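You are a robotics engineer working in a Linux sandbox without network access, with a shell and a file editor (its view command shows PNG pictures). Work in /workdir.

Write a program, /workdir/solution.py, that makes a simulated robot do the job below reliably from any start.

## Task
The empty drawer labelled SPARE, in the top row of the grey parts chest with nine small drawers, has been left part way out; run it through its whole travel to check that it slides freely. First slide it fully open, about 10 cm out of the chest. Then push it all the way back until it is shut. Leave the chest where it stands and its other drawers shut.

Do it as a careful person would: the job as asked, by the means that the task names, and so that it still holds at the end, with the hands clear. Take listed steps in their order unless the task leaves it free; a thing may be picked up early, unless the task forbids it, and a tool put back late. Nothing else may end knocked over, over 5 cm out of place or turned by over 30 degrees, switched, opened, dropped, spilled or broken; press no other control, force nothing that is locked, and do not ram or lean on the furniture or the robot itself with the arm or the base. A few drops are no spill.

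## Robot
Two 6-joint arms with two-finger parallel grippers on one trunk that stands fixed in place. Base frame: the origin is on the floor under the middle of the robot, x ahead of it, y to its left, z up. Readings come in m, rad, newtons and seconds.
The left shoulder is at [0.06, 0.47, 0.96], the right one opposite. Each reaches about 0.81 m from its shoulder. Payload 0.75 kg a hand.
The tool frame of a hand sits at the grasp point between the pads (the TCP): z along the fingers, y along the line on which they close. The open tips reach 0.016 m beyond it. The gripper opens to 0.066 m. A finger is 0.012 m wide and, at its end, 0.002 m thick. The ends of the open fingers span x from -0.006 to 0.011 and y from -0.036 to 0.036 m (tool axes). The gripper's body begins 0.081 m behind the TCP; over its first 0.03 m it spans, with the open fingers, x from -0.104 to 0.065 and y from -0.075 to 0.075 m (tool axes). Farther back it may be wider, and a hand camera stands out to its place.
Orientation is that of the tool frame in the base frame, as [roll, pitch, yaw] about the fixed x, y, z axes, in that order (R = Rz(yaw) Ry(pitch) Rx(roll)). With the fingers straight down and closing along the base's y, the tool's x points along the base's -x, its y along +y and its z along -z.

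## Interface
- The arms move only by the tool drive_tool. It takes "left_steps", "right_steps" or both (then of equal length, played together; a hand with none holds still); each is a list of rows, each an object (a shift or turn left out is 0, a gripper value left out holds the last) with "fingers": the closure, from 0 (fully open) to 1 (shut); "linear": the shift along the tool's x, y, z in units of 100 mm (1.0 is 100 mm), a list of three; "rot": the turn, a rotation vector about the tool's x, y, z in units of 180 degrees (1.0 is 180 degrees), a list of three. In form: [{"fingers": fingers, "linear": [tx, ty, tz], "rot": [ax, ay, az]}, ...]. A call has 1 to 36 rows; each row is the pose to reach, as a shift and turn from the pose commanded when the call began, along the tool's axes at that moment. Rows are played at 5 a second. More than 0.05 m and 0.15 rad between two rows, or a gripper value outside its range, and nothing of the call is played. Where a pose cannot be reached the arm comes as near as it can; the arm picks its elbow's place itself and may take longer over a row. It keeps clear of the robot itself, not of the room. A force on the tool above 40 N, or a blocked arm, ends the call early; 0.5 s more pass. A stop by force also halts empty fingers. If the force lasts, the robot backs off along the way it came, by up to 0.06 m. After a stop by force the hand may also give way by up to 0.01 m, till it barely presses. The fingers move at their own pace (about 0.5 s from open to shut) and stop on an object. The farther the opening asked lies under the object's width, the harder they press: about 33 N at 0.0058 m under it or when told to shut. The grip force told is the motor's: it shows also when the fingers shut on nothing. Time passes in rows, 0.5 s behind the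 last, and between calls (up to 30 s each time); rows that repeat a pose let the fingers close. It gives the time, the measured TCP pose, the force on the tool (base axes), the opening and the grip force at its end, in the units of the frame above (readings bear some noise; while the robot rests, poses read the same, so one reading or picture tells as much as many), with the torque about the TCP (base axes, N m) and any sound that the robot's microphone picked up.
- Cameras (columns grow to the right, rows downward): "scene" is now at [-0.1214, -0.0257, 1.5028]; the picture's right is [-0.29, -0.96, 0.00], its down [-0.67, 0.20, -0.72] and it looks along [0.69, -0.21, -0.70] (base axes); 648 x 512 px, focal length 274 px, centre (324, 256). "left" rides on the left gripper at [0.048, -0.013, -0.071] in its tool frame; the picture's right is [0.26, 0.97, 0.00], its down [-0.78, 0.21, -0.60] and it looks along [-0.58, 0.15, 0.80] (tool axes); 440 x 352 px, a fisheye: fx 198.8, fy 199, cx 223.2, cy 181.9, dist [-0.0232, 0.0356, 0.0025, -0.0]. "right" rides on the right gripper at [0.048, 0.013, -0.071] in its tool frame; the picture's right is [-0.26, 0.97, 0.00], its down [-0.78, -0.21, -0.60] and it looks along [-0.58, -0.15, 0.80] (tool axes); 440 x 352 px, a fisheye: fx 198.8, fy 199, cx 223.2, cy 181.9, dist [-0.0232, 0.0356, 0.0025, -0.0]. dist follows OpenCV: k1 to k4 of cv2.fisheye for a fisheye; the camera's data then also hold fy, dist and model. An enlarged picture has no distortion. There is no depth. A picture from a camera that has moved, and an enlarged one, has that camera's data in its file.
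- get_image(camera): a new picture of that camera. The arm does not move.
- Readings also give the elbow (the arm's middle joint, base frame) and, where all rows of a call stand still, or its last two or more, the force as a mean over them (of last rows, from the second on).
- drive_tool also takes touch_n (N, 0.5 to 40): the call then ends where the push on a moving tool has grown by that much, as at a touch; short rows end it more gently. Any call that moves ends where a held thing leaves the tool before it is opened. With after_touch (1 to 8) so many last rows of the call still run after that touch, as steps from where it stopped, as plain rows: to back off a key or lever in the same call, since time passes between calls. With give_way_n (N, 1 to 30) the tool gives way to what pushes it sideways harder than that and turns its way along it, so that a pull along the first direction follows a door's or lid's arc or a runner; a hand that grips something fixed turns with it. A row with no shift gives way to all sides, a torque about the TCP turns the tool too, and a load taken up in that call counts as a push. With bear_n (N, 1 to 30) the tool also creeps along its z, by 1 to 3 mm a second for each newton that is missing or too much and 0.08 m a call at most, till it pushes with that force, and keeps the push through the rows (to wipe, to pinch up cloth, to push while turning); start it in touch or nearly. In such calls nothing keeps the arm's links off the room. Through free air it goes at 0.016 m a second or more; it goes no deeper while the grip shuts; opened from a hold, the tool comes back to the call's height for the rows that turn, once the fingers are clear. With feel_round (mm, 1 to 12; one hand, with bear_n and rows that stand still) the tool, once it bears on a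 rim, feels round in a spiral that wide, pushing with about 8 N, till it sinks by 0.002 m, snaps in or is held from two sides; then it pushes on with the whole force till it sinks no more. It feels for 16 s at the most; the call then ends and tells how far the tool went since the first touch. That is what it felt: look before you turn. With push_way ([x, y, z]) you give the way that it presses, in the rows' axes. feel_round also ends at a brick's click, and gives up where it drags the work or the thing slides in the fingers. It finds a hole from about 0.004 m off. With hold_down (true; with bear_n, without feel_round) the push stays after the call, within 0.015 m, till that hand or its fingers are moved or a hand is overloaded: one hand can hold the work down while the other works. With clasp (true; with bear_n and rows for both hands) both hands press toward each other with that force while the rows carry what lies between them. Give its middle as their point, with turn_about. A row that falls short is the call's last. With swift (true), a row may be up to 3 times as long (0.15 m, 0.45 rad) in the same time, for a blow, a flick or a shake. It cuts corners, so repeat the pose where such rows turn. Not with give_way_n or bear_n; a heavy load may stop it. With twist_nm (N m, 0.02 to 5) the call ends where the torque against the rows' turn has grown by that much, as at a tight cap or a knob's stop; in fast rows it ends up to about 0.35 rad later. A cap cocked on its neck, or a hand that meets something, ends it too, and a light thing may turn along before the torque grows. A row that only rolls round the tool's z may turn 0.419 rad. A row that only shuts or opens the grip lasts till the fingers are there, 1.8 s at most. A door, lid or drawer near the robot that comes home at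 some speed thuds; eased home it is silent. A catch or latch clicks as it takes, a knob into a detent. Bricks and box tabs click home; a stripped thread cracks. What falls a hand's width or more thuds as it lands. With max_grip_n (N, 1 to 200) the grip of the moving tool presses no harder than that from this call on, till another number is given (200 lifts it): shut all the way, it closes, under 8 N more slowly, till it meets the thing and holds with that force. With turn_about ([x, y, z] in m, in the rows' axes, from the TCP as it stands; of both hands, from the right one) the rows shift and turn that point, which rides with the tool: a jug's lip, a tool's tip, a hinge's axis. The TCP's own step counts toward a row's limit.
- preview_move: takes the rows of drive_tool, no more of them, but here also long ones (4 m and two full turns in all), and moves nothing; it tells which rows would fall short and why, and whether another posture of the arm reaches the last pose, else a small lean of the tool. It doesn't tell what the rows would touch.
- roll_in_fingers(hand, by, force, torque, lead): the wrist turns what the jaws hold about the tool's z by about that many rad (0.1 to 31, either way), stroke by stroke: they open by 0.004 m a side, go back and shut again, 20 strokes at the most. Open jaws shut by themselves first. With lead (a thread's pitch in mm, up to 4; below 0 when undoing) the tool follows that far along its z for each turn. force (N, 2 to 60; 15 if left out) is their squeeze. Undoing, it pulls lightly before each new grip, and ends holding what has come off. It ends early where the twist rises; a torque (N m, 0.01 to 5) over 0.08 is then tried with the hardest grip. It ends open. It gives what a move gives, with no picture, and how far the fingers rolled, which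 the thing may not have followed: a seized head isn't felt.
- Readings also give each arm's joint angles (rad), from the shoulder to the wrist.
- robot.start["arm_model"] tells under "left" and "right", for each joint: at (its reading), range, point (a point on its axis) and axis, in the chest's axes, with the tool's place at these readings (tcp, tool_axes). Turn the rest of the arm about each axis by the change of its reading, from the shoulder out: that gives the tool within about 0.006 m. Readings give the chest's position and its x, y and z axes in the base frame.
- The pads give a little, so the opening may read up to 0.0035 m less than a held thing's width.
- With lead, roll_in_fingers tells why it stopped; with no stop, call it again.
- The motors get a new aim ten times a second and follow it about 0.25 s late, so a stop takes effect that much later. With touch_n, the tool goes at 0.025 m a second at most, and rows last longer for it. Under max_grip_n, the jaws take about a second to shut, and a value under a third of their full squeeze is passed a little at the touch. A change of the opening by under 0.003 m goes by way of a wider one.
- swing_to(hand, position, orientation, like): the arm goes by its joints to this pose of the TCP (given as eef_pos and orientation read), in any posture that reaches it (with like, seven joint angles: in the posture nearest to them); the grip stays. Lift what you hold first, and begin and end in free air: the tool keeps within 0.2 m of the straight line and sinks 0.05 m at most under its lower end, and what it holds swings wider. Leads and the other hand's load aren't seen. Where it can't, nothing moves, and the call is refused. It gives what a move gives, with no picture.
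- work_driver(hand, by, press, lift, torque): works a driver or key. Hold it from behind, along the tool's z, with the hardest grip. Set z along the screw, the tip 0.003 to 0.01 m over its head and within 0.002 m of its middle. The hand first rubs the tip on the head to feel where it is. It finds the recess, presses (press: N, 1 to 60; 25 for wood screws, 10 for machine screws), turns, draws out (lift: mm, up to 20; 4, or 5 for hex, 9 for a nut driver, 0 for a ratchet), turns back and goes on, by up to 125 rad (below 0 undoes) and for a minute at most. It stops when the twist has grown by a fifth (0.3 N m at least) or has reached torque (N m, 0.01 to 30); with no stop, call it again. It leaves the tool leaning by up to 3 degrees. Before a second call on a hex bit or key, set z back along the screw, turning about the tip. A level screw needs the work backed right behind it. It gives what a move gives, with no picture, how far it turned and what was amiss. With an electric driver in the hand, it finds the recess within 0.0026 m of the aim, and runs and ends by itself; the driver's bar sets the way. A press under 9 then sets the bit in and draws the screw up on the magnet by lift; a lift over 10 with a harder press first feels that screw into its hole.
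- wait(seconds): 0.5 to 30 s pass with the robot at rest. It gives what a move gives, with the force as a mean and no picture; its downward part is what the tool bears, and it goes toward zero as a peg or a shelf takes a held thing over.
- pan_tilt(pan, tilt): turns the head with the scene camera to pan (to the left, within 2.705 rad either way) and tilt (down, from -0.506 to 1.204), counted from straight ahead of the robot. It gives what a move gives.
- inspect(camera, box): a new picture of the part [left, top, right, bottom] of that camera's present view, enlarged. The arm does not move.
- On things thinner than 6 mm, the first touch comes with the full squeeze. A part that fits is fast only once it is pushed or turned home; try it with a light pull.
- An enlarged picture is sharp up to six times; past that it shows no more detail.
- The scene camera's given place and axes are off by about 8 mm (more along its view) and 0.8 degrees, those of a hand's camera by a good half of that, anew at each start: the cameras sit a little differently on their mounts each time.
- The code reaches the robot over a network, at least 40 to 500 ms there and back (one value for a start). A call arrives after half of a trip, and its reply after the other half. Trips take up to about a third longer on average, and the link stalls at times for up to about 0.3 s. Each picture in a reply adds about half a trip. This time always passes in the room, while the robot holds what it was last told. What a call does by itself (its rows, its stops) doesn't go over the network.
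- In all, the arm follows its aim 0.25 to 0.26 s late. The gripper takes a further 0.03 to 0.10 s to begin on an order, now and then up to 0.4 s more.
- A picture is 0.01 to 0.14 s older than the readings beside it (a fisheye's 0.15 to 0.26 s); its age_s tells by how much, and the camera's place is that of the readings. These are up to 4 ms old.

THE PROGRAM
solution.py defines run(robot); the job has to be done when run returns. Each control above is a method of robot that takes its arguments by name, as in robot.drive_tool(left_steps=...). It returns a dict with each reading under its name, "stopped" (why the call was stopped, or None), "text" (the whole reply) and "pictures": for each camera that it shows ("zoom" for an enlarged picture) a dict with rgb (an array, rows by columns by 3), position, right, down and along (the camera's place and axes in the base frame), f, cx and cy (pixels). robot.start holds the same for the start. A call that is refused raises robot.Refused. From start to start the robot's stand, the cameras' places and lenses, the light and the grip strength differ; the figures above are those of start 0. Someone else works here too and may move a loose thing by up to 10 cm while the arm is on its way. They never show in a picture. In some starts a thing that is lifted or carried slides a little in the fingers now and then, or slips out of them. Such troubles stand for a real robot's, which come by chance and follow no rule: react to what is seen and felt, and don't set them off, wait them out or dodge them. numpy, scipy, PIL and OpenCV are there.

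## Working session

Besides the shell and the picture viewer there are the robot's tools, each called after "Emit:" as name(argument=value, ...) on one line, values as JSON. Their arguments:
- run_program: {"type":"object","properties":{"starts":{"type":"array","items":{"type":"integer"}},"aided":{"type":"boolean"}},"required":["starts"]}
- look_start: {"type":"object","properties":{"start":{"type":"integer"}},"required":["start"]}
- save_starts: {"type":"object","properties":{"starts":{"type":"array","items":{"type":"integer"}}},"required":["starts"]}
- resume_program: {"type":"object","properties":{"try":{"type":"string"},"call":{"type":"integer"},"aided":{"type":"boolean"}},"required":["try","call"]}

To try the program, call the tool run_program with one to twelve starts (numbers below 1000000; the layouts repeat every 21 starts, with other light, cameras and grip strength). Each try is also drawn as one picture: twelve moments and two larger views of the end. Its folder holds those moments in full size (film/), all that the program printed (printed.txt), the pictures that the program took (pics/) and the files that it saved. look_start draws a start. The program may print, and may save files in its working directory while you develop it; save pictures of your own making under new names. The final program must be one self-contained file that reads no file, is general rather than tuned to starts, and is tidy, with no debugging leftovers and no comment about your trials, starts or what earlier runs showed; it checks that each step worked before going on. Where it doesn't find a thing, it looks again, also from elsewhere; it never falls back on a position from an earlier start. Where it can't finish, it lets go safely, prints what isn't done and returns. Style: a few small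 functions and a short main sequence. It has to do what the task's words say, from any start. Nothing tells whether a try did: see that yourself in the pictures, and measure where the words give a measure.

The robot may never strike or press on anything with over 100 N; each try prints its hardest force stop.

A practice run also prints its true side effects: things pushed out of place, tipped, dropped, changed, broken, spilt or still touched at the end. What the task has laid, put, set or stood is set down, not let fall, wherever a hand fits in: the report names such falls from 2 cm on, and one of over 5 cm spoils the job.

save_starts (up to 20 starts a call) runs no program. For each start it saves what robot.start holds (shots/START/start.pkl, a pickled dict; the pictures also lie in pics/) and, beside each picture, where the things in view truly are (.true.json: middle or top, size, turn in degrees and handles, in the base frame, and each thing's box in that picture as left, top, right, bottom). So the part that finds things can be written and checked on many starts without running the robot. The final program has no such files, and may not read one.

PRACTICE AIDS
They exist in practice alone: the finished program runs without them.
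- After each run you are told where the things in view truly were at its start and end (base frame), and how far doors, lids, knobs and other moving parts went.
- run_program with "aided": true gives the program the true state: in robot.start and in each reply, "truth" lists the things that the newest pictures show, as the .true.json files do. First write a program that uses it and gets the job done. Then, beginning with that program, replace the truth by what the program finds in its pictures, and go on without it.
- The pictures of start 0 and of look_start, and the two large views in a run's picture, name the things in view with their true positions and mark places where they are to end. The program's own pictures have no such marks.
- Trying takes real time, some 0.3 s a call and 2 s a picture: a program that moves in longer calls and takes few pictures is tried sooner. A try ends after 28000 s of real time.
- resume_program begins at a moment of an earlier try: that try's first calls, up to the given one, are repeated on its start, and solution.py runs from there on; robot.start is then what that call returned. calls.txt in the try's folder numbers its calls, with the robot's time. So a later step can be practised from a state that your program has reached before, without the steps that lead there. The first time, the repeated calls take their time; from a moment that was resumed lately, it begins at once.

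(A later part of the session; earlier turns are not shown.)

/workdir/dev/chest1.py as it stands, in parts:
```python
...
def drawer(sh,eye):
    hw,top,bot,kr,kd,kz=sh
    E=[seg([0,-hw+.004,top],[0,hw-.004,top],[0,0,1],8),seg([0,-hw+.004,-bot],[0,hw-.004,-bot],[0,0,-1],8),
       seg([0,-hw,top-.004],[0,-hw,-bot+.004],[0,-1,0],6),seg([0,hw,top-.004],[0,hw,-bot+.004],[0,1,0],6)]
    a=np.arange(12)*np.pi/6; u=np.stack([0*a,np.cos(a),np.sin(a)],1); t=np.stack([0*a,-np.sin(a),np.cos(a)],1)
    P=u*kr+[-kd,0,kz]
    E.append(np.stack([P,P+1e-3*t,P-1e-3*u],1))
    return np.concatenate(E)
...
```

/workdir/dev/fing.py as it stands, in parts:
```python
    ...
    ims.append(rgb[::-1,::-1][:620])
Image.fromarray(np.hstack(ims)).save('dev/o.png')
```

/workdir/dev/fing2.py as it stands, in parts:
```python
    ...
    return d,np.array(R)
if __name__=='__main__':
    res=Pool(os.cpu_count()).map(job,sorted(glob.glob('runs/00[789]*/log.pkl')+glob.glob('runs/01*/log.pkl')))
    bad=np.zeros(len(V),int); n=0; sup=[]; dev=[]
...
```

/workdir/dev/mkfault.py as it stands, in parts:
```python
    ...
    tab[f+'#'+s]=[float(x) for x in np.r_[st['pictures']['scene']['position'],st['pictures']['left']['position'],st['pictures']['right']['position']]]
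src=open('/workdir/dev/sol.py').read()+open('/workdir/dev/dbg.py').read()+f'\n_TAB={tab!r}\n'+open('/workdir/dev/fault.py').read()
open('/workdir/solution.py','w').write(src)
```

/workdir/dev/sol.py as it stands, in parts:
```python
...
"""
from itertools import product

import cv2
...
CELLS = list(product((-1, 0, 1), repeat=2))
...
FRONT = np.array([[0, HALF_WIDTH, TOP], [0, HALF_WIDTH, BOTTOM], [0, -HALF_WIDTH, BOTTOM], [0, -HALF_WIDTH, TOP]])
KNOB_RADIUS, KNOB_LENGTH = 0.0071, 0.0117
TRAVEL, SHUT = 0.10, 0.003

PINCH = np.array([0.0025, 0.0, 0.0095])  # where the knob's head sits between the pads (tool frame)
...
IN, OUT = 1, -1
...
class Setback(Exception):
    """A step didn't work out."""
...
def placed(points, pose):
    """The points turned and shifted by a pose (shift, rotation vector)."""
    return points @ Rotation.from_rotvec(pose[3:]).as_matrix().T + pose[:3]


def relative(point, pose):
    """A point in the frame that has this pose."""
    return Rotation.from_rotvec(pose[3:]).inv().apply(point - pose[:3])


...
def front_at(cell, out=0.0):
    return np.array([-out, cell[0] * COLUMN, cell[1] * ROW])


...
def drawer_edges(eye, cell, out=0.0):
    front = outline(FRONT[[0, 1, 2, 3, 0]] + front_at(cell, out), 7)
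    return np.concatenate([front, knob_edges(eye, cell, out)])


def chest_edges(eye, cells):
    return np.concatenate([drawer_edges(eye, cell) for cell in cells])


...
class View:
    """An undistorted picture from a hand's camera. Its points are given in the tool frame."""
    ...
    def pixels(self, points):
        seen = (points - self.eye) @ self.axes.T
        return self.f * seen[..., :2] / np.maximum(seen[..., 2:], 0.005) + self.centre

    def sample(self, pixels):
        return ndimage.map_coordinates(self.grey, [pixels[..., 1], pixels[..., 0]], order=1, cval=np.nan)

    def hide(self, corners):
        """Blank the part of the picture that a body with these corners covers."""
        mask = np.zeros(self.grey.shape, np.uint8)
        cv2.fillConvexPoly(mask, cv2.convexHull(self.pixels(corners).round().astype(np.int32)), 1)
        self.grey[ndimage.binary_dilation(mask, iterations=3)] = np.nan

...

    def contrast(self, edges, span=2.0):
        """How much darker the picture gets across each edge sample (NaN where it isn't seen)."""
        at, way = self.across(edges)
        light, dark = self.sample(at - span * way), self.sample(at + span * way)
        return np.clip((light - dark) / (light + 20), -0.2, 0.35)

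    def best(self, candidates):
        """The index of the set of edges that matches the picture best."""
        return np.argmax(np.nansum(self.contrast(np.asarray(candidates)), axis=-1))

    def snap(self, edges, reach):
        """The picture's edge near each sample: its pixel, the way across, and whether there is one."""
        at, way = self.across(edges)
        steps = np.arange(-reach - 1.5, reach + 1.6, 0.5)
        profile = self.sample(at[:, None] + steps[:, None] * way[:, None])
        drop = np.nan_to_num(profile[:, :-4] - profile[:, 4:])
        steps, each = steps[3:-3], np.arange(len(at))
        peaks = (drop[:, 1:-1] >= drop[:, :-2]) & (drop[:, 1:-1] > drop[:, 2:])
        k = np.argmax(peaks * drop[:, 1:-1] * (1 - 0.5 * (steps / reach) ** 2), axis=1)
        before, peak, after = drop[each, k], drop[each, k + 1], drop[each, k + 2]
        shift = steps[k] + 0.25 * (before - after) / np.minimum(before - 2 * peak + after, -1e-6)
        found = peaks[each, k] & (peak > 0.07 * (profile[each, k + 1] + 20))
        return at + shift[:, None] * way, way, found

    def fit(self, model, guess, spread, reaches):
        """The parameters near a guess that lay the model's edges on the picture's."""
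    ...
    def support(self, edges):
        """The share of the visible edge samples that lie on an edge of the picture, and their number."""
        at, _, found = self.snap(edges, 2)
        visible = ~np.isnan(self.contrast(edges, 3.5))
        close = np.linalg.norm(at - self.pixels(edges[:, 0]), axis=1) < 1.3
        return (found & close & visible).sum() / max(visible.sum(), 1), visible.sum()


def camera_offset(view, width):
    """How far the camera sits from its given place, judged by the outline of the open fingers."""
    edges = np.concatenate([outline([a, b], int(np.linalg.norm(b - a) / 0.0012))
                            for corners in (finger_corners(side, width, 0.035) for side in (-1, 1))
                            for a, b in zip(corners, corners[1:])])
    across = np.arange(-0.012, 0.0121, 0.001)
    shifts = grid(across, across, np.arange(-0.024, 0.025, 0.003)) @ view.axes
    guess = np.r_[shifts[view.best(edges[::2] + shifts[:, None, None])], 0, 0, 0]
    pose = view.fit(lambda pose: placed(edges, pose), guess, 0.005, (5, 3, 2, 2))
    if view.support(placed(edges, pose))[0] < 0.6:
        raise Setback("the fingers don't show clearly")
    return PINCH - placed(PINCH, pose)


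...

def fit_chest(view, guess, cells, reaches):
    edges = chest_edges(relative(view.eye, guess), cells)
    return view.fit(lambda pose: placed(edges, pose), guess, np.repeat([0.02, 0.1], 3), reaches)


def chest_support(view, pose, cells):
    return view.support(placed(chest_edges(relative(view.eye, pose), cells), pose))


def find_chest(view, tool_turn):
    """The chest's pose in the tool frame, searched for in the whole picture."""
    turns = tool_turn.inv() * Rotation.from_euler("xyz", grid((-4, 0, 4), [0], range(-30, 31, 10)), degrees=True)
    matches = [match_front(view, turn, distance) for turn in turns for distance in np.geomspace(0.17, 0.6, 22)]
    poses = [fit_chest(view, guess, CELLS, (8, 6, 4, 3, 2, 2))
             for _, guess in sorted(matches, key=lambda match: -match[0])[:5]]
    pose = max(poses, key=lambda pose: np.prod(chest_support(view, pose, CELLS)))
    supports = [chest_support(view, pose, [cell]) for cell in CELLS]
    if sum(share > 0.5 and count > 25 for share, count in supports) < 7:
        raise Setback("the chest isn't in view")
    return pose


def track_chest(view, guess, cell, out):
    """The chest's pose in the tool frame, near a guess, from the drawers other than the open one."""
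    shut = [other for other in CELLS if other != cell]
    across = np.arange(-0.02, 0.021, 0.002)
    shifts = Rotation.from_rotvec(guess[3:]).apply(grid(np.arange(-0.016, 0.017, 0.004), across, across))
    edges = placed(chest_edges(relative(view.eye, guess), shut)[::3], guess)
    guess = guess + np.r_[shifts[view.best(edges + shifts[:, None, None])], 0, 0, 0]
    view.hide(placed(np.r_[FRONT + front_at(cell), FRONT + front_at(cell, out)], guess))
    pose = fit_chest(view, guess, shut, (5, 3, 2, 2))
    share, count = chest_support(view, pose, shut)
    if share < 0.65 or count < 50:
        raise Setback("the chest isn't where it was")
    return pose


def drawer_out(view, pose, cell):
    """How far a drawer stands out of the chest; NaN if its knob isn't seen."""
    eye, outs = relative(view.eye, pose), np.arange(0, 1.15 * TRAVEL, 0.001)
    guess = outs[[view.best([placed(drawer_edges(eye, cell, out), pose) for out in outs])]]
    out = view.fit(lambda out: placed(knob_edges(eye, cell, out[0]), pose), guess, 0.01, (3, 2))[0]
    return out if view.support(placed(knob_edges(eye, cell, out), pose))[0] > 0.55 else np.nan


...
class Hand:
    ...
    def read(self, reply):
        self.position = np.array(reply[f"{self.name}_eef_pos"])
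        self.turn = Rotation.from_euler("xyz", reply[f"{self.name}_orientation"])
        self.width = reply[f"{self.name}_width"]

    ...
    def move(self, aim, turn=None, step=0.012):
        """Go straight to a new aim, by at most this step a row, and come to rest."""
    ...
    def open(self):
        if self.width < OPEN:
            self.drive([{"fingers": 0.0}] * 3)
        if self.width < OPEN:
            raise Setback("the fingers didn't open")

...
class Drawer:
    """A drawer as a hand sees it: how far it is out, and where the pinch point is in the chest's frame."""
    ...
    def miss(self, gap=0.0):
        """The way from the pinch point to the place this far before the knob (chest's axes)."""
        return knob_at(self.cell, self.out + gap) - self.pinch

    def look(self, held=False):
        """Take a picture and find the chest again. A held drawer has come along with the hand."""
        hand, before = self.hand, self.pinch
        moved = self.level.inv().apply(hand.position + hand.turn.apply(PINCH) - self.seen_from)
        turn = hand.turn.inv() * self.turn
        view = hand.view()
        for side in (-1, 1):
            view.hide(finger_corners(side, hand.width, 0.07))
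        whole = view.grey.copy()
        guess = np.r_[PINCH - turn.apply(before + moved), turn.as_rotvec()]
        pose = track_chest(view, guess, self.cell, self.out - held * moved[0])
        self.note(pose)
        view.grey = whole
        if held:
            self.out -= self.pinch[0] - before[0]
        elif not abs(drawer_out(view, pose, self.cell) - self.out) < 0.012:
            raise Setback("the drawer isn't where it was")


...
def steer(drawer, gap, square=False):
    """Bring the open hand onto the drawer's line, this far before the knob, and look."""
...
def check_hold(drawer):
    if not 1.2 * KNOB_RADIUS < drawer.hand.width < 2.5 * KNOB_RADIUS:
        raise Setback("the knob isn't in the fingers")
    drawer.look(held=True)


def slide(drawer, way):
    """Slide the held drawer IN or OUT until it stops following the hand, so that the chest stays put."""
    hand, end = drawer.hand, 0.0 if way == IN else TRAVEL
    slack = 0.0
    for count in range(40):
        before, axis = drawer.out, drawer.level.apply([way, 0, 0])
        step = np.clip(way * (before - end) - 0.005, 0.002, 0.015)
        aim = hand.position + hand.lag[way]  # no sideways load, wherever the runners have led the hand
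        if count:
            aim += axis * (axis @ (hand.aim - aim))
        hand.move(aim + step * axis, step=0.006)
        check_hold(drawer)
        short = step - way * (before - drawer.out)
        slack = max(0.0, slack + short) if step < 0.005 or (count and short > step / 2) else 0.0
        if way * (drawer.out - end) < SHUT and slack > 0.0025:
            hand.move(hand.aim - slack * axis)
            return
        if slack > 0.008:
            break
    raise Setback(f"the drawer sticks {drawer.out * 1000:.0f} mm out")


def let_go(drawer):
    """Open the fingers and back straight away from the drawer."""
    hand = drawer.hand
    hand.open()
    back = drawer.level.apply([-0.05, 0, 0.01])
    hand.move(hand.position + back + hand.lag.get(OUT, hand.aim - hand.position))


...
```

```bash
cd /workdir && cut -c1-150 runs/010_start32/trace.txt | sed -n '8,14p'; cat > dev/trk.py <<'E'
import sys,pickle,numpy as np,cv2
sys.path.insert(0,'dev'); import sol
from sol import *
from PIL import Image
class FakeHand:
    def set(s,l):
        s.pic,s.tr,s.position,s.turn,s.width,s.offset=l
    def view(s):
        v=View(s.pic,s.position,s.turn); v.eye+=s.offset; return v
def replay(d,hook=None):
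    L=pickle.load(open(d+'/log.pkl','rb')); h=FakeHand(); h.set(L[0])
    v=h.view(); pose=find_chest(v,h.turn); dr=Drawer(h,pose,(-1,1),drawer_out(v,pose,(-1,1)))
    for i,l in enumerate(L[1:-1],1):
        h.set(l)
        try: dr.look(held=h.width<0.03); ok=True
        except Setback as e: ok=False
        if hook: hook(i,h,dr,ok)
if __name__=='__main__':
    keep=[]
    fc=sol.fit_chest
    def spy(view,guess,cells,reaches):
        p=fc(view,guess,cells,reaches); keep.append((view,view.grey.copy(),guess,p,cells)); return p
    sol.fit_chest=spy
    replay('runs/'+sys.argv[1])
    ims=[]
    for view,grey,guess,p,cells in keep[-2:]:
        rgb=cv2.cvtColor(cv2.resize(np.nan_to_num(grey).clip(0,255).astype(np.uint8),None,fx=2,fy=2),cv2.COLOR_GRAY2RGB)
        for q,col in ((guess,(0,255,0)),(p,(255,0,0))):
            for x in view.pixels(placed(chest_edges(relative(view.eye,q),cells),q)[:,0]): cv2.circle(rgb,(int((x[0]+.5)*2),int((x[1]+.5)*2)),2,col,-1)
        ims.append(rgb[::-1,::-1])
    Image.fromarray(np.hstack(ims)).save('dev/o.png')
E
python3 dev/trk.py 010_start32
```

```text
 31.6 - out  35.2 miss   -1.5    0.9    0.2 | p  510.8    4.1  920.4 | lag   -0.6    1.0   -2.5 | F  -12.7   19.7    3.4 | w 66.1 | 35.0 ([0.63, 0.09,
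 36.4 H out  34.3 miss   -1.5    0.2    0.3 | p  512.1    4.5  920.3 | lag   -1.9    0.6   -2.4 | F  -10.6   19.6    3.7 | w 12.9 | 34.3 ([0.63, 0.09,
 38.8 H out  47.4 miss   -1.5    0.2    0.5 | p  498.3    4.1  920.1 | lag   -3.0   -0.6   17.9 | F   13.4  -22.6   -6.0 | w 12.9 | 48.0 ([0.63, 0.09,
 41.2 H out  61.9 miss   -1.5    0.4    0.6 | p  484.0    3.9  920.3 | lag   -3.7   -0.9   17.5 | F   13.4  -20.7   -5.5 | w 12.9 | 62.6 ([0.63, 0.09,
 43.2 H out  78.0 miss   -1.5    0.1    0.5 | p  468.5    3.7  920.5 | lag   -3.2   -1.0   17.5 | F   11.4  -20.4   -7.1 | w 12.9 | 77.9 ([0.63, 0.09,
 45.2 H out  94.0 miss   -1.5    0.2    0.5 | p  453.1    3.6  920.7 | lag   -2.8   -1.1   17.5 | F   12.0  -20.1   -6.7 | w 12.9 | 93.5 ([0.63, 0.09,
 46.9 H out  96.0 miss   -1.5   -0.1    0.7 | p  450.6    3.8  920.6 | lag   -2.4   -0.4   17.8 | F   10.7  -20.5   -6.6 | w 12.9 | 95.7 ([0.63, 0.09,
```

View /workdir/dev/o.png

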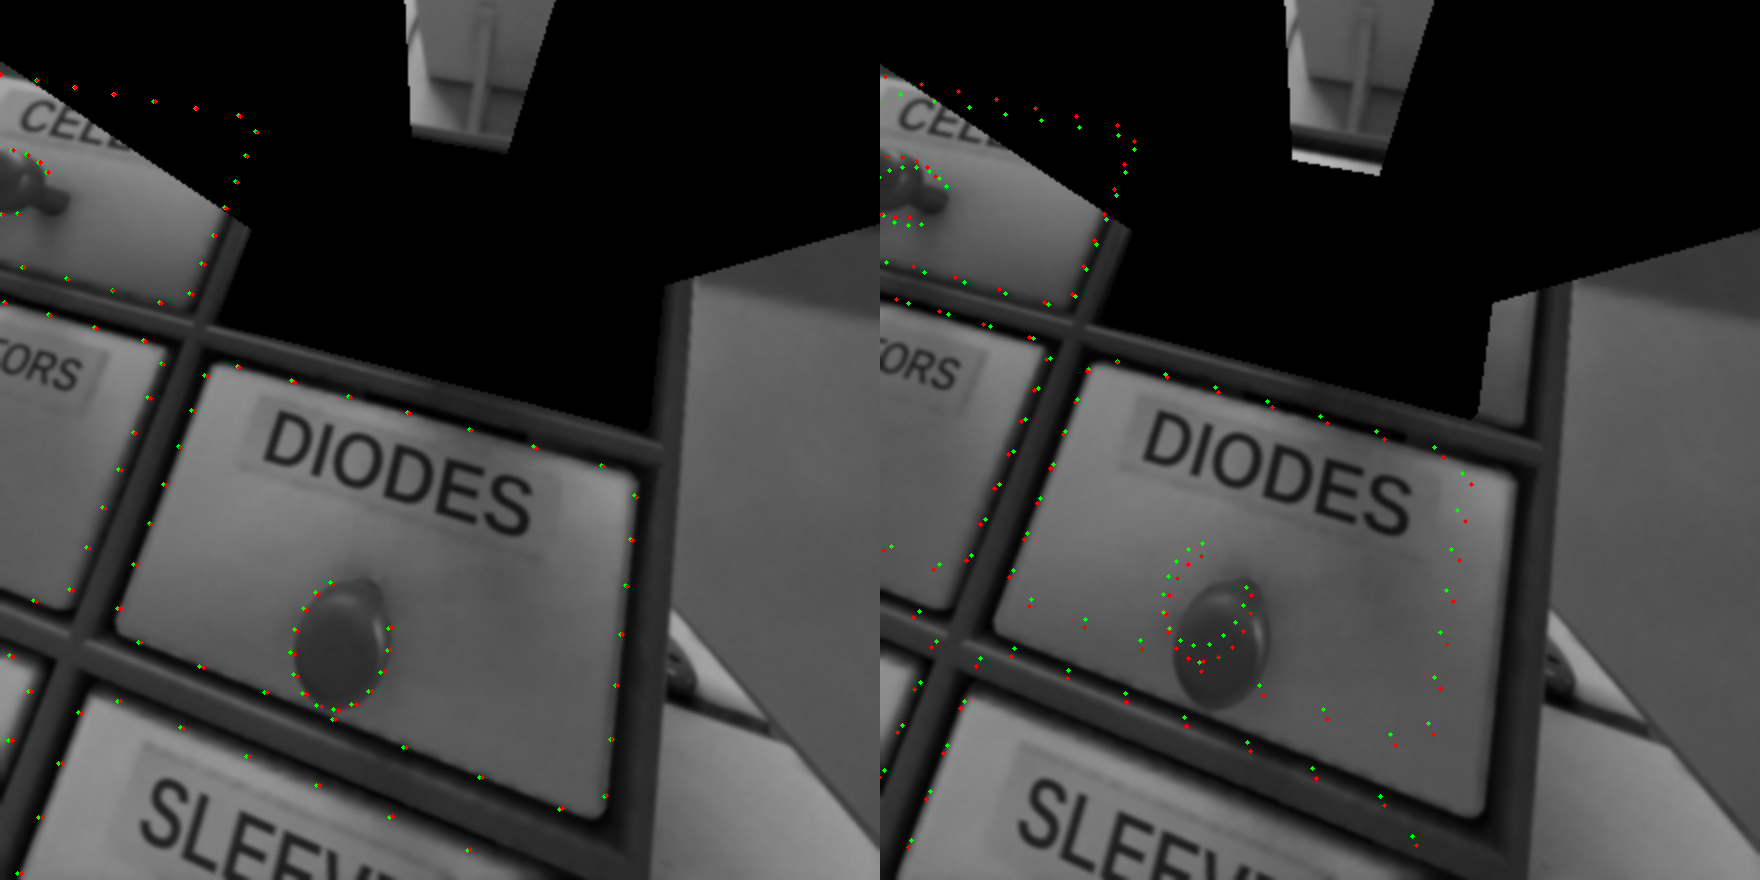

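```bash
cd /workdir && python3 - <<'E'
s=open('dev/sol.py').read()
def rep(a,b):
    global s
    assert s.count(a)==1,a
    s=s.replace(a,b)
rep('from itertools import product\n','from functools import partial\nfrom itertools import product\n')
a=s.index('    def contrast(self'); b=s.index('    def snap(self')
s=s[:a]+'''    def contrast(self, edges, span, black=0.0):
        """How much darker the picture gets across each edge sample (NaN where it isn't seen)."""
        at, way = self.across(edges)
        light, dark = (np.maximum(self.sample(at + side * span * way), black) for side in (-1, 1))
        return np.clip((light - dark) / (light + 20), -0.2, 0.35)

    def ranking(self, candidates, span=2.0, black=0.0):
        """The indices of these sets of edges, the best match first. Shades under black count as one."""
        return np.argsort(-np.nansum(self.contrast(np.asarray(candidates), span, black), axis=-1))

'''+s[b:]
rep('''    guess = np.r_[shifts[view.best(edges[::2] + shifts[:, None, None])], 0, 0, 0]
    pose = view.fit(lambda pose: placed(edges, pose), guess, 0.005, (5, 3, 2, 2))
''','''    ranking = view.ranking(edges[::2] + shifts[:, None, None], 2.5, black=np.median(view.grey) / 2)
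    poses = [view.fit(partial(placed, edges), np.r_[shift, 0, 0, 0], 0.005, (5, 3, 2, 2))
             for shift in shifts[ranking[:8]]]
    pose = max(poses, key=lambda pose: view.support(placed(edges, pose)))
''')
a=s.index('def fit_chest('); b=s.index('def find_chest(')
s=s[:a]+'''def chest_support(view, pose, cells):
    return view.support(placed(chest_edges(relative(view.eye, pose), cells), pose))


def fit_chest(view, guesses, cells, reaches):
    """The best supported pose of the chest among the fits that begin at these guesses."""
    poses = [view.fit(partial(placed, chest_edges(relative(view.eye, guess), cells)), guess,
                      np.repeat([0.02, 0.1], 3), reaches) for guess in guesses]
    return max(poses, key=lambda pose: np.prod(chest_support(view, pose, cells)))


'''+s[b:]
rep('''    poses = [fit_chest(view, guess, CELLS, (8, 6, 4, 3, 2, 2))
             for _, guess in sorted(matches, key=lambda match: -match[0])[:5]]
    pose = max(poses, key=lambda pose: np.prod(chest_support(view, pose, CELLS)))
''','''    guesses = [guess for _, guess in sorted(matches, key=lambda match: -match[0])[:5]]
    pose = fit_chest(view, guesses, CELLS, (8, 6, 4, 3, 2, 2))
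''')
rep('''    across = np.arange(-0.02, 0.021, 0.002)
''','''    view.hide(placed(np.r_[FRONT + front_at(cell), FRONT + front_at(cell, out)], guess))
    across = np.arange(-0.02, 0.021, 0.002)
''')
rep('''    guess = guess + np.r_[shifts[view.best(edges + shifts[:, None, None])], 0, 0, 0]
    view.hide(placed(np.r_[FRONT + front_at(cell), FRONT + front_at(cell, out)], guess))
    pose = fit_chest(view, guess, shut, (5, 3, 2, 2))
''','''    likely = shifts[view.ranking(edges + shifts[:, None, None], 3.0)[:3]]
    pose = fit_chest(view, [guess] + [guess + np.r_[shift, 0, 0, 0] for shift in likely], shut, (5, 3, 2, 2))
''')
rep('''    guess = outs[[view.best([placed(drawer_edges(eye, cell, out), pose) for out in outs])]]
''','''    guess = outs[view.ranking([placed(drawer_edges(eye, cell, out), pose) for out in outs])[:1]]
''')
open('dev/sol.py','w').write(s)
E
cat > dev/replay.py <<'E'
import os
os.environ['OMP_NUM_THREADS']='1'; os.environ['OPENBLAS_NUM_THREADS']='1'
import sys,pickle,glob,numpy as np,time
sys.path.insert(0,'dev'); import sol
from sol import *
from multiprocessing import Pool
SUP=[]
_s=View.support
def sp(self,e):
    r=_s(self,e); f=sys._getframe(1); n=f.f_code.co_name
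    if n=='chest_support': n=f.f_back.f_code.co_name
    SUP.append((n,r[0],r[1])); return r
View.support=sp
class FakeHand:
    offset=None
    def set(s,l): s.pic,s.tr,s.position,s.turn,s.width,_=l
    def view(s):
        v=View(s.pic,s.position,s.turn)
        if s.offset is None: s.offset=camera_offset(v,s.width)
        v.eye+=s.offset; return v
def truth(tr):
    t=tr['things'] if isinstance(tr,dict) else tr
    return next((x['now'] for x in t or [] if x['name']=='spare drawer'),np.nan)
def job(d):
    SUP.clear(); L=pickle.load(open(d+'/log.pkl','rb')); h=FakeHand(); h.set(L[0])
    v=h.view(); pose=find_chest(v,h.turn); dr=Drawer(h,pose,(-1,1),drawer_out(v,pose,(-1,1)))
    E=[];bad=0;t=time.process_time();lat=[]
    for l in L[1:-1]:
        h.set(l)
        try: dr.look(held=h.width<0.03)
        except Setback: bad+=1
        if h.width<0.03: E.append(dr.out-truth(h.tr)); lat.append(dr.miss()[1:])
    t=(time.process_time()-t)/(len(L)-2)
    m=lambda n:min(s[1] for s in SUP if s[0]==n)
    return '%s off %s fing %.2f trk %.2f knob %.2f bad %d lat %s err %.1f %.1f sd %.2f t %.2f'%(d[5:],(h.offset*1e3).round(1),m('camera_offset'),m('track_chest'),m('drawer_out'),bad,(np.mean(lat,axis=0)*1e3).round(1),np.nanmin(E)*1e3,np.nanmax(E)*1e3,np.nanstd(E)*1e3,t)
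if __name__=='__main__':
    for r in Pool(2).imap(job,sorted(sum((glob.glob(p) for p in sys.argv[1:]),[]))): print(r)
E
time python3 dev/replay.py 'runs/00[78]_*' 'runs/010_*'
```

```text
007_start5 off [ 1.1 -5.6 -0.8] fing 0.97 trk 0.79 knob 0.79 bad 0 lat [0.1 1. ] err -2.6 -0.6 sd 0.67 t 1.12
008_start10 off [ 1.3 -1.4  1.7] fing 0.99 trk 0.88 knob 0.79 bad 0 lat [-0.1 -0.2] err -0.9 0.3 sd 0.32 t 0.97
008_start11 off [-6.9 -1.4  3. ] fing 0.98 trk 0.83 knob 0.79 bad 0 lat [0. 0.] err -0.6 0.5 sd 0.29 t 1.39
008_start12 off [-1.1  2.3 -4.8] fing 0.96 trk 0.80 knob 0.86 bad 0 lat [ 0.3 -0.5] err -0.0 1.7 sd 0.45 t 1.35
008_start13 off [-5.   2.5  4.4] fing 0.99 trk 0.78 knob 0.79 bad 0 lat [0.2 0.7] err -0.5 2.9 sd 0.73 t 1.36
008_start14 off [-4.2 -0.7  0.5] fing 0.99 trk 0.87 knob 0.86 bad 0 lat [0.1 0.5] err -1.2 0.4 sd 0.39 t 1.28
008_start9 off [ 0.2  3.4 -2.5] fing 0.99 trk 0.87 knob 0.86 bad 0 lat [0.3 0.9] err -2.8 -1.4 sd 0.31 t 1.07
010_start17 off [ 7.8 -2.6 -9.1] fing 0.99 trk 0.86 knob 0.86 bad 0 lat [0.3 0.6] err -1.4 -0.3 sd 0.29 t 1.20
010_start22 off [-0.8 -2.2 -0.3] fing 0.97 trk 0.85 knob 0.71 bad 0 lat [ 0.4 -0.8] err 2.5 4.3 sd 0.55 t 1.18
010_start23 off [ 8.3 -2.2  1.5] fing 0.99 trk 0.90 knob 0.93 bad 0 lat [0.3 0.7] err -0.7 0.5 sd 0.29 t 1.01
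010_start25 off [-5.2 -4.2 -0.9] fing 0.99 trk 0.89 knob 0.93 bad 0 lat [ 0.4 -0.7] err -1.2 0.5 sd 0.38 t 1.12
010_start26 off [ 0.8 -0.  -4.6] fing 0.99 trk 0.85 knob 0.93 bad 0 lat [0.2 2. ] err -2.0 -0.8 sd 0.31 t 0.96
010_start27 off [ 1.2 -3.4  3.9] fing 0.99 trk 0.86 knob 0.79 bad 0 lat [-0.   0.1] err -1.3 0.6 sd 0.36 t 0.95
010_start28 off [ 3.6  0.4 -0.5] fing 0.99 trk 0.87 knob 0.79 bad 0 lat [0.5 1.6] err -1.2 -0.5 sd 0.20 t 0.91
010_start29 off [ 8.4 -0.  -7.7] fing 0.98 trk 0.81 knob 0.79 bad 0 lat [-0.1  0.1] err 3.7 5.9 sd 0.67 t 1.14
010_start30 off [-2.8  0.3  9.1] fing 0.99 trk 0.90 knob 0.93 bad 0 lat [0. 1.] err -1.1 1.4 sd 0.50 t 0.99
010_start31 off [1.8 2.3 4.5] fing 0.99 trk 0.83 knob 0.86 bad 0 lat [-0.   0.5] err -0.2 0.9 sd 0.32 t 0.79
010_start32 off [-4.5  1.9 11.7] fing 0.99 trk 0.80 knob 0.71 bad 0 lat [0.2 0.5] err -0.8 1.0 sd 0.42 t 0.85
010_start33 off [ 1.7 -3.7 -0.6] fing 0.98 trk 0.85 knob 0.86 bad 0 lat [ 0.2 -1. ] err -0.1 1.8 sd 0.41 t 0.97
real	7m8.456s
user	10m40.776s
sys	2m24.437s
```

```bash
cd /workdir && python3 - <<'E'
import glob,numpy as np
for d in sorted(glob.glob('runs/00[78]_*')+glob.glob('runs/010_*')):
    R=[]
    for l in open(d+'/trace.txt'):
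        p=l.split('|'); a=p[0].split()
        if len(p)>=6 and a[1]=='H': R.append((float(a[3]),float(p[5].split()[0])))
    k=int(np.argmax([r[1]+1e-6*i for i,r in enumerate(R)]))
    out=[]
    for way,seq,end in((-1,R[:k+1],100),(1,R[k:],0)):
        slack=0;fs=0;st=[]
        for c,((b,_),(o,t)) in enumerate(zip(seq,seq[1:])):
            step=np.clip(way*(b-end)-5,2,15); short=step-way*(b-o)
            slack=max(0,slack+short) if step<5 or (c and short>step/2) else 0
            if 0.3<t<104.7: fs=max(fs,slack)
            else: st.append(round(float(slack),1))
        out.append('false %.1f at stop %s'%(fs,st))
    print(d[5:],*out,sep=' | ')
E
```

```text
007_start5 | false 1.2 at stop [2.2, 4.1] | false 0.2 at stop [0.2, 1.7, 5.3]
008_start10 | false 0.7 at stop [0.9, 3.3] | false 0.2 at stop [1.4, 3.2]
008_start11 | false 0.7 at stop [2.0, 4.3] | false 0.5 at stop [0.0, 1.9, 5.4]
008_start12 | false 1.7 at stop [1.1, 3.0] | false 0.4 at stop [1.7, 3.5]
008_start13 | false 1.1 at stop [1.0, 2.5, 4.8] | false 1.0 at stop [1.2, 2.7]
008_start14 | false 1.9 at stop [2.9] | false 0.6 at stop [0.1, 2.1, 3.8]
008_start9 | false 0.1 at stop [1.2, 3.3] | false 0.4 at stop [1.3, 3.4]
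010_start17 | false 0.9 at stop [1.4, 3.1] | false 0.9 at stop [1.2, 3.5]
010_start22 | false 2.2 at stop [0.9, 3.1] | false 0.0 at stop [0.6, 2.6, 4.6, 5.8, 8.6]
010_start23 | false 0.6 at stop [1.0, 2.9] | false 0.0 at stop [1.7, 3.2]
010_start25 | false 1.6 at stop [1.7, 3.2] | false 0.0 at stop [1.3, 3.7]
010_start26 | false 0.8 at stop [1.3, 3.2] | false 1.7 at stop [1.3, 3.2]
010_start27 | false 0.0 at stop [0.7, 2.5] | false 0.8 at stop [0.8, 2.6]
010_start28 | false 0.8 at stop [0.5, 2.9] | false 0.0 at stop [0.7, 2.5]
010_start29 | false 0.4 at stop [0.0, 1.6, 4.0] | false 0.0 at stop [0.0, 1.7, 4.4, 7.5, 8.4]
010_start30 | false 1.3 at stop [1.3, 3.9] | false 1.1 at stop [0.0, 2.5]
010_start31 | false 2.0 at stop [2.2, 4.4] | false 0.0 at stop [0.0, 1.8, 4.1]
010_start32 | false 0.9 at stop [0.0, 1.7, 3.5] | false 0.0 at stop [0.4, 2.1, 4.1]
010_start33 | false 0.8 at stop [1.4, 2.7] | false 0.0 at stop [0.8, 2.7]
```

```bash
cd /workdir && python3 - <<'E'
s=open('dev/sol.py').read()
def rep(a,b):
    global s
    assert s.count(a)==1,a
    s=s.replace(a,b)
rep('''TRAVEL, SHUT = 0.10, 0.003
''','''TRAVEL = 0.10                            # how far out the drawer is at the least when fully open
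SHUT = 0.002                             # how far out it is at the most when shut
''')
rep('''        elif not abs(drawer_out(view, pose, self.cell) - self.out) < 0.012:
''','''        elif abs(drawer_out(view, pose, self.cell) - self.out) > 0.012:
''')
a=s.index('def slide('); b=s.index('def let_go(')
s=s[:a]+'''def slide(drawer, way):
    """Slide the held drawer IN or OUT to its stop. The chest is light, so the stop is felt for in short steps."""
    hand, near_stop = drawer.hand, 0.005 if way == IN else TRAVEL
    slack = 0.0  # how far the drawer has fallen behind the hand's aim
    for count in range(40):
        before, axis = drawer.out, drawer.level.apply([way, 0, 0])
        step = np.clip(way * (before - near_stop) - 0.005, 0.002, 0.015)
        aim = hand.position + hand.lag[way]  # no sideways load, wherever the runners have led the hand
        if count:
            aim += axis * (axis @ (hand.aim - aim))
        hand.move(aim + step * axis, step=0.006)
        check_hold(drawer)
        short = step - way * (before - drawer.out)
        slack = max(0.0, slack + short) if step < 0.005 or (count and short > step / 2) else 0.0
        if way * (drawer.out - near_stop) < 0 and slack > 0.0025:
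            hand.move(hand.aim - slack * axis)
            return
        if slack > 0.008:
            break
    raise Setback(f"the drawer sticks {drawer.out * 1000:.0f} mm out")


'''+s[b:]
open('dev/sol.py','w').write(s)
E
cp dev/sol.py solution.py; sed -n '1,40p;165,420p' solution.py; awk 'length>120' solution.py; python3 -m pyflakes solution.py 2>&1 | head
```

```text
"""Slide the part-open drawer of a nine-drawer parts chest out to its stop, then shut it.

The arm's readings are some millimetres and degrees off, so the hand is steered by its own
camera: the outlines of the fingers and of the drawer fronts are fitted to its pictures.
"""
from functools import partial
from itertools import product

import cv2
import numpy as np
from scipy import ndimage
from scipy.optimize import least_squares
from scipy.spatial.transform import Rotation

# The chest's shape (m). Its frame: origin at the foot of the middle knob, x into the chest,
# y to the left, z up. A cell is (column, row), each -1, 0 or 1.
CELLS = list(product((-1, 0, 1), repeat=2))
COLUMN, ROW = 0.095, 0.056
HALF_WIDTH, TOP, BOTTOM = 0.0424, 0.0312, -0.0164
FRONT = np.array([[0, HALF_WIDTH, TOP], [0, HALF_WIDTH, BOTTOM], [0, -HALF_WIDTH, BOTTOM], [0, -HALF_WIDTH, TOP]])
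KNOB_RADIUS, KNOB_LENGTH = 0.0071, 0.0117
TRAVEL = 0.10                            # how far out the drawer is at the least when fully open
SHUT = 0.002                             # how far out it is at the most when shut

PINCH = np.array([0.0025, 0.0, 0.0095])  # where the knob's head sits between the pads (tool frame)
PITCH = np.radians(20)                   # how far the fingers point down
OPEN = 0.06                              # least width of open fingers
WRIST = 0.21                             # from the wrist to the TCP
REACH = 0.57                             # from shoulder to wrist, with the elbow still well bent
ZOOM_BOX = [95, 20, 350, 240]            # the fingertips and what lies ahead of and below them
GRAIN = 0.004                            # size of a pixel in the search for the chest's front
IN, OUT = 1, -1
# Places of the left hand (x, y, z, yaw); those of the right hand are mirrored.
PARK = (0.25, 0.35, 1.12)
LOOKOUTS = [(0.27, 0.10, 1.01, 0.0), (0.25, 0.03, 1.04, 0.0), (0.25, 0.18, 1.03, 0.2),
            (0.24, 0.0, 1.02, -0.3), (0.20, 0.12, 1.08, 0.0)]


class Setback(Exception):
    """A step didn't work out."""

        change = np.zeros(len(guess))
        for reach in reaches:
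            marks = self.snap(model(guess + change * spread), reach)
            change = least_squares(misses, change, method="lm", args=(*marks, reach / 4)).x
        return guess + change * spread

    def support(self, edges):
        """The share of the visible edge samples that lie on an edge of the picture, and their number."""
        at, _, found = self.snap(edges, 2)
        visible = ~np.isnan(self.contrast(edges, 3.5))
        close = np.linalg.norm(at - self.pixels(edges[:, 0]), axis=1) < 1.3
        return (found & close & visible).sum() / max(visible.sum(), 1), visible.sum()


def camera_offset(view, width):
    """How far the camera sits from its given place, judged by the outline of the open fingers."""
    edges = np.concatenate([outline([a, b], int(np.linalg.norm(b - a) / 0.0012))
                            for corners in (finger_corners(side, width, 0.035) for side in (-1, 1))
                            for a, b in zip(corners, corners[1:])])
    across = np.arange(-0.012, 0.0121, 0.001)
    shifts = grid(across, across, np.arange(-0.024, 0.025, 0.003)) @ view.axes
    ranking = view.ranking(edges[::2] + shifts[:, None, None], 2.5, black=np.median(view.grey) / 2)
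    poses = [view.fit(partial(placed, edges), np.r_[shift, 0, 0, 0], 0.005, (5, 3, 2, 2))
             for shift in shifts[ranking[:8]]]
    pose = max(poses, key=lambda pose: view.support(placed(edges, pose)))
    if view.support(placed(edges, pose))[0] < 0.6:
        raise Setback("the fingers don't show clearly")
    return PINCH - placed(PINCH, pose)


def fine_detail(image):
    return cv2.GaussianBlur(image, (0, 0), 0.8) - cv2.GaussianBlur(image, (0, 0), 3.0)


def front_pattern():
    """The chest's front as light drawers in a dark frame, and the place of its first pixel."""
    y, z = np.meshgrid(np.arange(-0.144, 0.145, GRAIN), np.arange(-0.08, 0.093, GRAIN))
    dy, dz = (y + COLUMN / 2) % COLUMN - COLUMN / 2, (z - BOTTOM) % ROW + BOTTOM
    light = (np.abs(dy) < HALF_WIDTH) & (dz < TOP) & (np.hypot(dy, dz) > KNOB_RADIUS)
    return fine_detail(light.astype(np.float32)), np.array([0, y[0, 0], z[0, 0]])


def match_front(view, turn, distance):
    """The best match of the front's pattern on a plane of this turn and distance: score and pose."""
    pattern, first = front_pattern()
    y, z = np.meshgrid(np.arange(-1.3 * distance, 1.3 * distance, GRAIN),
                       np.arange(-1.2 * distance, 0.6 * distance, GRAIN))
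    plane = np.dstack([np.full_like(y, distance), y, z]) @ turn.as_matrix().T + view.eye
    flat = cv2.remap(view.grey, view.pixels(plane).astype(np.float32), None, cv2.INTER_LINEAR,
                     borderMode=cv2.BORDER_REPLICATE)
    detail = np.clip(fine_detail(np.log(flat + 20)), -0.15, 0.15)
    _, score, _, (column, row) = cv2.minMaxLoc(cv2.matchTemplate(detail, pattern, cv2.TM_CCORR))
    return score, np.r_[plane[row, column] - turn.apply(first), turn.as_rotvec()]


def chest_support(view, pose, cells):
    return view.support(placed(chest_edges(relative(view.eye, pose), cells), pose))


def fit_chest(view, guesses, cells, reaches):
    """The best supported pose of the chest among the fits that begin at these guesses."""
    poses = [view.fit(partial(placed, chest_edges(relative(view.eye, guess), cells)), guess,
                      np.repeat([0.02, 0.1], 3), reaches) for guess in guesses]
    return max(poses, key=lambda pose: np.prod(chest_support(view, pose, cells)))


def find_chest(view, tool_turn):
    """The chest's pose in the tool frame, searched for in the whole picture."""
    turns = tool_turn.inv() * Rotation.from_euler("xyz", grid((-4, 0, 4), [0], range(-30, 31, 10)), degrees=True)
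    matches = [match_front(view, turn, distance) for turn in turns for distance in np.geomspace(0.17, 0.6, 22)]
    guesses = [guess for _, guess in sorted(matches, key=lambda match: -match[0])[:5]]
    pose = fit_chest(view, guesses, CELLS, (8, 6, 4, 3, 2, 2))
    supports = [chest_support(view, pose, [cell]) for cell in CELLS]
    if sum(share > 0.5 and count > 25 for share, count in supports) < 7:
        raise Setback("the chest isn't in view")
    return pose


def track_chest(view, guess, cell, out):
    """The chest's pose in the tool frame, near a guess, from the drawers other than the open one."""
    shut = [other for other in CELLS if other != cell]
    view.hide(placed(np.r_[FRONT + front_at(cell), FRONT + front_at(cell, out)], guess))
    across = np.arange(-0.02, 0.021, 0.002)
    shifts = Rotation.from_rotvec(guess[3:]).apply(grid(np.arange(-0.016, 0.017, 0.004), across, across))
    edges = placed(chest_edges(relative(view.eye, guess), shut)[::3], guess)
    likely = shifts[view.ranking(edges + shifts[:, None, None], 3.0)[:3]]
    pose = fit_chest(view, [guess] + [guess + np.r_[shift, 0, 0, 0] for shift in likely], shut, (5, 3, 2, 2))
    share, count = chest_support(view, pose, shut)
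    if share < 0.65 or count < 50:
        raise Setback("the chest isn't where it was")
    return pose


def drawer_out(view, pose, cell):
    """How far a drawer stands out of the chest; NaN if its knob isn't seen."""
    eye, outs = relative(view.eye, pose), np.arange(0, 1.15 * TRAVEL, 0.001)
    guess = outs[view.ranking([placed(drawer_edges(eye, cell, out), pose) for out in outs])[:1]]
    out = view.fit(lambda out: placed(knob_edges(eye, cell, out[0]), pose), guess, 0.01, (3, 2))[0]
    return out if view.support(placed(knob_edges(eye, cell, out), pose))[0] > 0.55 else np.nan


# ---------------------------------------------------------------- the hand and the drawer

class Hand:
    """One arm: its latest readings, the pose last commanded (its aim) and its camera."""

    def __init__(self, robot, name):
        self.robot, self.name, self.side = robot, name, 1 if name == "left" else -1
        self.shoulder = np.add(robot.start["chest position"], robot.start["arm_model"][name]["point"][1])
        self.read(robot.start)
        self.aim, self.aim_turn = self.position, self.turn
        self.offset = None  # of the camera on its mount
        self.lag = {}       # aim less position after a free move IN or OUT: the joints' sag and friction

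    def read(self, reply):
        self.position = np.array(reply[f"{self.name}_eef_pos"])
        self.turn = Rotation.from_euler("xyz", reply[f"{self.name}_orientation"])
        self.width = reply[f"{self.name}_width"]

    def drive(self, rows, **options):
        """Play the rows; gives why they were stopped, if they were."""
        reply = self.robot.drive_tool(**{f"{self.name}_steps": rows}, **options)
        self.read(reply)
        return reply["stopped"]

    def move(self, aim, turn=None, step=0.012):
        """Go straight to a new aim, by at most this step a row, and come to rest."""
        start, way = self.position, aim - self.aim
        shift = self.aim_turn.inv().apply(way)
        spin = np.zeros(3) if turn is None else (self.aim_turn.inv() * turn).as_rotvec()
        count = min(34, 1 + int(max(np.linalg.norm(way) / step, np.linalg.norm(spin) / 0.1)))
        stopped = self.drive([{"linear": (10 * share * shift).tolist(), "rot": (share * spin / np.pi).tolist()}
                              for share in np.minimum(np.arange(1, count + 2) / count, 1)])
        got = np.clip((self.position - start) @ way / (way @ way + 1e-9), 0, 1) if stopped else 1.0
        self.aim, self.aim_turn = self.aim + got * way, self.aim_turn * Rotation.from_rotvec(got * spin)
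        if stopped:
            raise Setback(f"the arm was stopped ({stopped})")

    def close(self):
        self.drive([{"fingers": 1.0}] * 3, max_grip_n=15)

    def open(self):
        if self.width < OPEN:
            self.drive([{"fingers": 0.0}] * 3)
        if self.width < OPEN:
            raise Setback("the fingers didn't open")

    def park(self):
        self.open()
        self.move(np.multiply(PARK, [1, self.side, 1]), step=0.025)

    def view(self):
        picture = self.robot.inspect(camera=self.name, box=ZOOM_BOX)["pictures"]["zoom"]
        view = View(picture, self.position, self.turn)
        if self.offset is None:
            self.offset = camera_offset(view, self.width)
        view.eye += self.offset
        return view


class Drawer:
    """A drawer as a hand sees it: how far it is out, and where the pinch point is in the chest's frame."""

    def __init__(self, hand, pose, cell, out):
        self.hand, self.cell, self.out = hand, cell, out
        self.note(pose)

    def note(self, pose):
        self.pinch = relative(PINCH, pose)
        self.seen_from = self.hand.position + self.hand.turn.apply(PINCH)
        self.turn = self.hand.turn * Rotation.from_rotvec(pose[3:])
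        self.level = Rotation.from_euler("z", self.turn.as_euler("xyz")[2])  # the chest stands upright

    def miss(self, gap=0.0):
        """The way from the pinch point to the place this far before the knob (chest's axes)."""
        return knob_at(self.cell, self.out + gap) - self.pinch

    def look(self, held=False):
        """Take a picture and find the chest again. A held drawer has come along with the hand."""
        hand, before = self.hand, self.pinch
        moved = self.level.inv().apply(hand.position + hand.turn.apply(PINCH) - self.seen_from)
        turn = hand.turn.inv() * self.turn
        view = hand.view()
        for side in (-1, 1):
            view.hide(finger_corners(side, hand.width, 0.07))
        whole = view.grey.copy()
        guess = np.r_[PINCH - turn.apply(before + moved), turn.as_rotvec()]
        pose = track_chest(view, guess, self.cell, self.out - held * moved[0])
        self.note(pose)
        view.grey = whole
        if held:
            self.out -= self.pinch[0] - before[0]
        elif abs(drawer_out(view, pose, self.cell) - self.out) > 0.012:
            raise Setback("the drawer isn't where it was")


# ---------------------------------------------------------------- the steps

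def survey(hand, cell=None):
    """Find the chest and, in its top row, the drawer that stands out (or that of the given cell)."""
    hand.open()
    for x, y, z, yaw in LOOKOUTS:
        hand.move(np.array([x, hand.side * y, z]), pointing(hand.side * yaw), step=0.025)
        try:
            view = hand.view()
            pose = find_chest(view, hand.turn)
        except Setback as setback:
            print(f"Looking from elsewhere: {setback}.")
            continue
        for top in [cell] if cell else [(column, 1) for column in (-1, 0, 1)]:
            out = drawer_out(view, pose, top)
            if out > (-0.01 if cell else 0.01):
                return Drawer(hand, pose, top, out)
    return None


def suits_better(other, drawer):
    """Whether the shut drawer is a stretch for the hand that saw it, and nearer to the other."""
    wrist = drawer.seen_from + drawer.level.apply(drawer.miss(-drawer.out) - pointing().apply([0, 0, WRIST]))
    stretch, other_stretch = (np.linalg.norm(wrist - hand.shoulder) for hand in (drawer.hand, other))
    return stretch > max(REACH, other_stretch + 0.02)


def steer(drawer, gap, square=False):
    """Bring the open hand onto the drawer's line, this far before the knob, and look."""
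    hand, miss = drawer.hand, drawer.miss(gap)
    way = IN if miss[0] > 0 else OUT
    turn = drawer.turn * pointing() * hand.turn.inv() * hand.aim_turn if square else None
    hand.move(hand.position + drawer.level.apply(miss) + hand.lag.get(way, hand.aim - hand.position), turn)
    hand.lag[way] = hand.aim - hand.position
    drawer.look()


def take_knob(drawer):
    """Line up with the knob and grip it. A dry run out and in gives the arm's lag for both ways."""
    hand = drawer.hand
    hand.lag = {}
    steer(drawer, 0.11, square=True)
    for gap in (0.06, 0.02):
        steer(drawer, gap, square=gap > 0.05)
    for _ in range(3):
        for gap in (0.05, 0.07, 0.035, 0.015, 0.0):
            steer(drawer, gap)
        if np.all(np.abs(drawer.miss()) < [0.0025, 0.002, 0.003]):
            break
    else:
        raise Setback("the fingers didn't line up with the knob")
    hand.close()
    check_hold(drawer)


def check_hold(drawer):
    if not 1.2 * KNOB_RADIUS < drawer.hand.width < 2.5 * KNOB_RADIUS:
        raise Setback("the knob isn't in the fingers")
    drawer.look(held=True)
python3.13: No module named pyflakes
```

```bash
cd /workdir && python3 - <<'E'
s=open('dev/sol.py').read()
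def rep(a,b):
    global s
    assert s.count(a)==1,a
    s=s.replace(a,b)
rep('''grip it. A dry run out and in gives the arm's lag for both ways."""''','''grip it. Backing off once on the way shows the arm's lag in both directions."""''')
rep('''    for gap in (0.06, 0.02):
        steer(drawer, gap, square=gap > 0.05)
''','''    steer(drawer, 0.06, square=True)
    steer(drawer, 0.02)
''')
rep('''def check_hold(drawer):
''','''def check_hold(drawer):
    """Make sure that the knob is in the fingers, and see how far out the drawer is."""
''')
rep('''(or that of the given cell)."""''','''(or that of the given cell); else None."""''')
rep('''# Places of the left hand (x, y, z, yaw); those of the right hand are mirrored.''','''# Where the left hand waits (x, y, z) and looks from (x, y, z, yaw); mirrored for the right hand.''')
open('dev/sol.py','w').write(s)
E
cp dev/sol.py solution.py; awk 'length>120' solution.py; tail -52 solution.py | tail -36
```

```text
def let_go(drawer):
    """Open the fingers and back straight away from the drawer."""
    hand = drawer.hand
    hand.open()
    back = drawer.level.apply([-0.05, 0, 0.01])
    hand.move(hand.position + back + hand.lag.get(OUT, hand.aim - hand.position))


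def run(robot):
    hand, other = Hand(robot, "left"), Hand(robot, "right")
    cell, opened = None, False
    for _ in range(7):
        try:
            other.park()
            drawer = survey(hand, cell)
            change_hands = drawer is None or (cell is None and suits_better(other, drawer))
            cell = drawer.cell if drawer else cell
            if change_hands:
                hand, other = other, hand
                continue
            if opened and drawer.out < SHUT:
                print("Done: the drawer was slid fully open and is shut again.")
                return
            try:
                take_knob(drawer)
                if not opened:
                    slide(drawer, OUT)
                    opened = True
                    print(f"The drawer is at its stop, {drawer.out * 1000:.0f} mm out.")
                slide(drawer, IN)
            finally:
                let_go(drawer)
        except (Setback, robot.Refused) as setback:
            print(f"Setback: {setback}.")
    print("Not done: the drawer " + ("isn't seen to be shut." if opened else "wasn't slid fully open and shut."))
```

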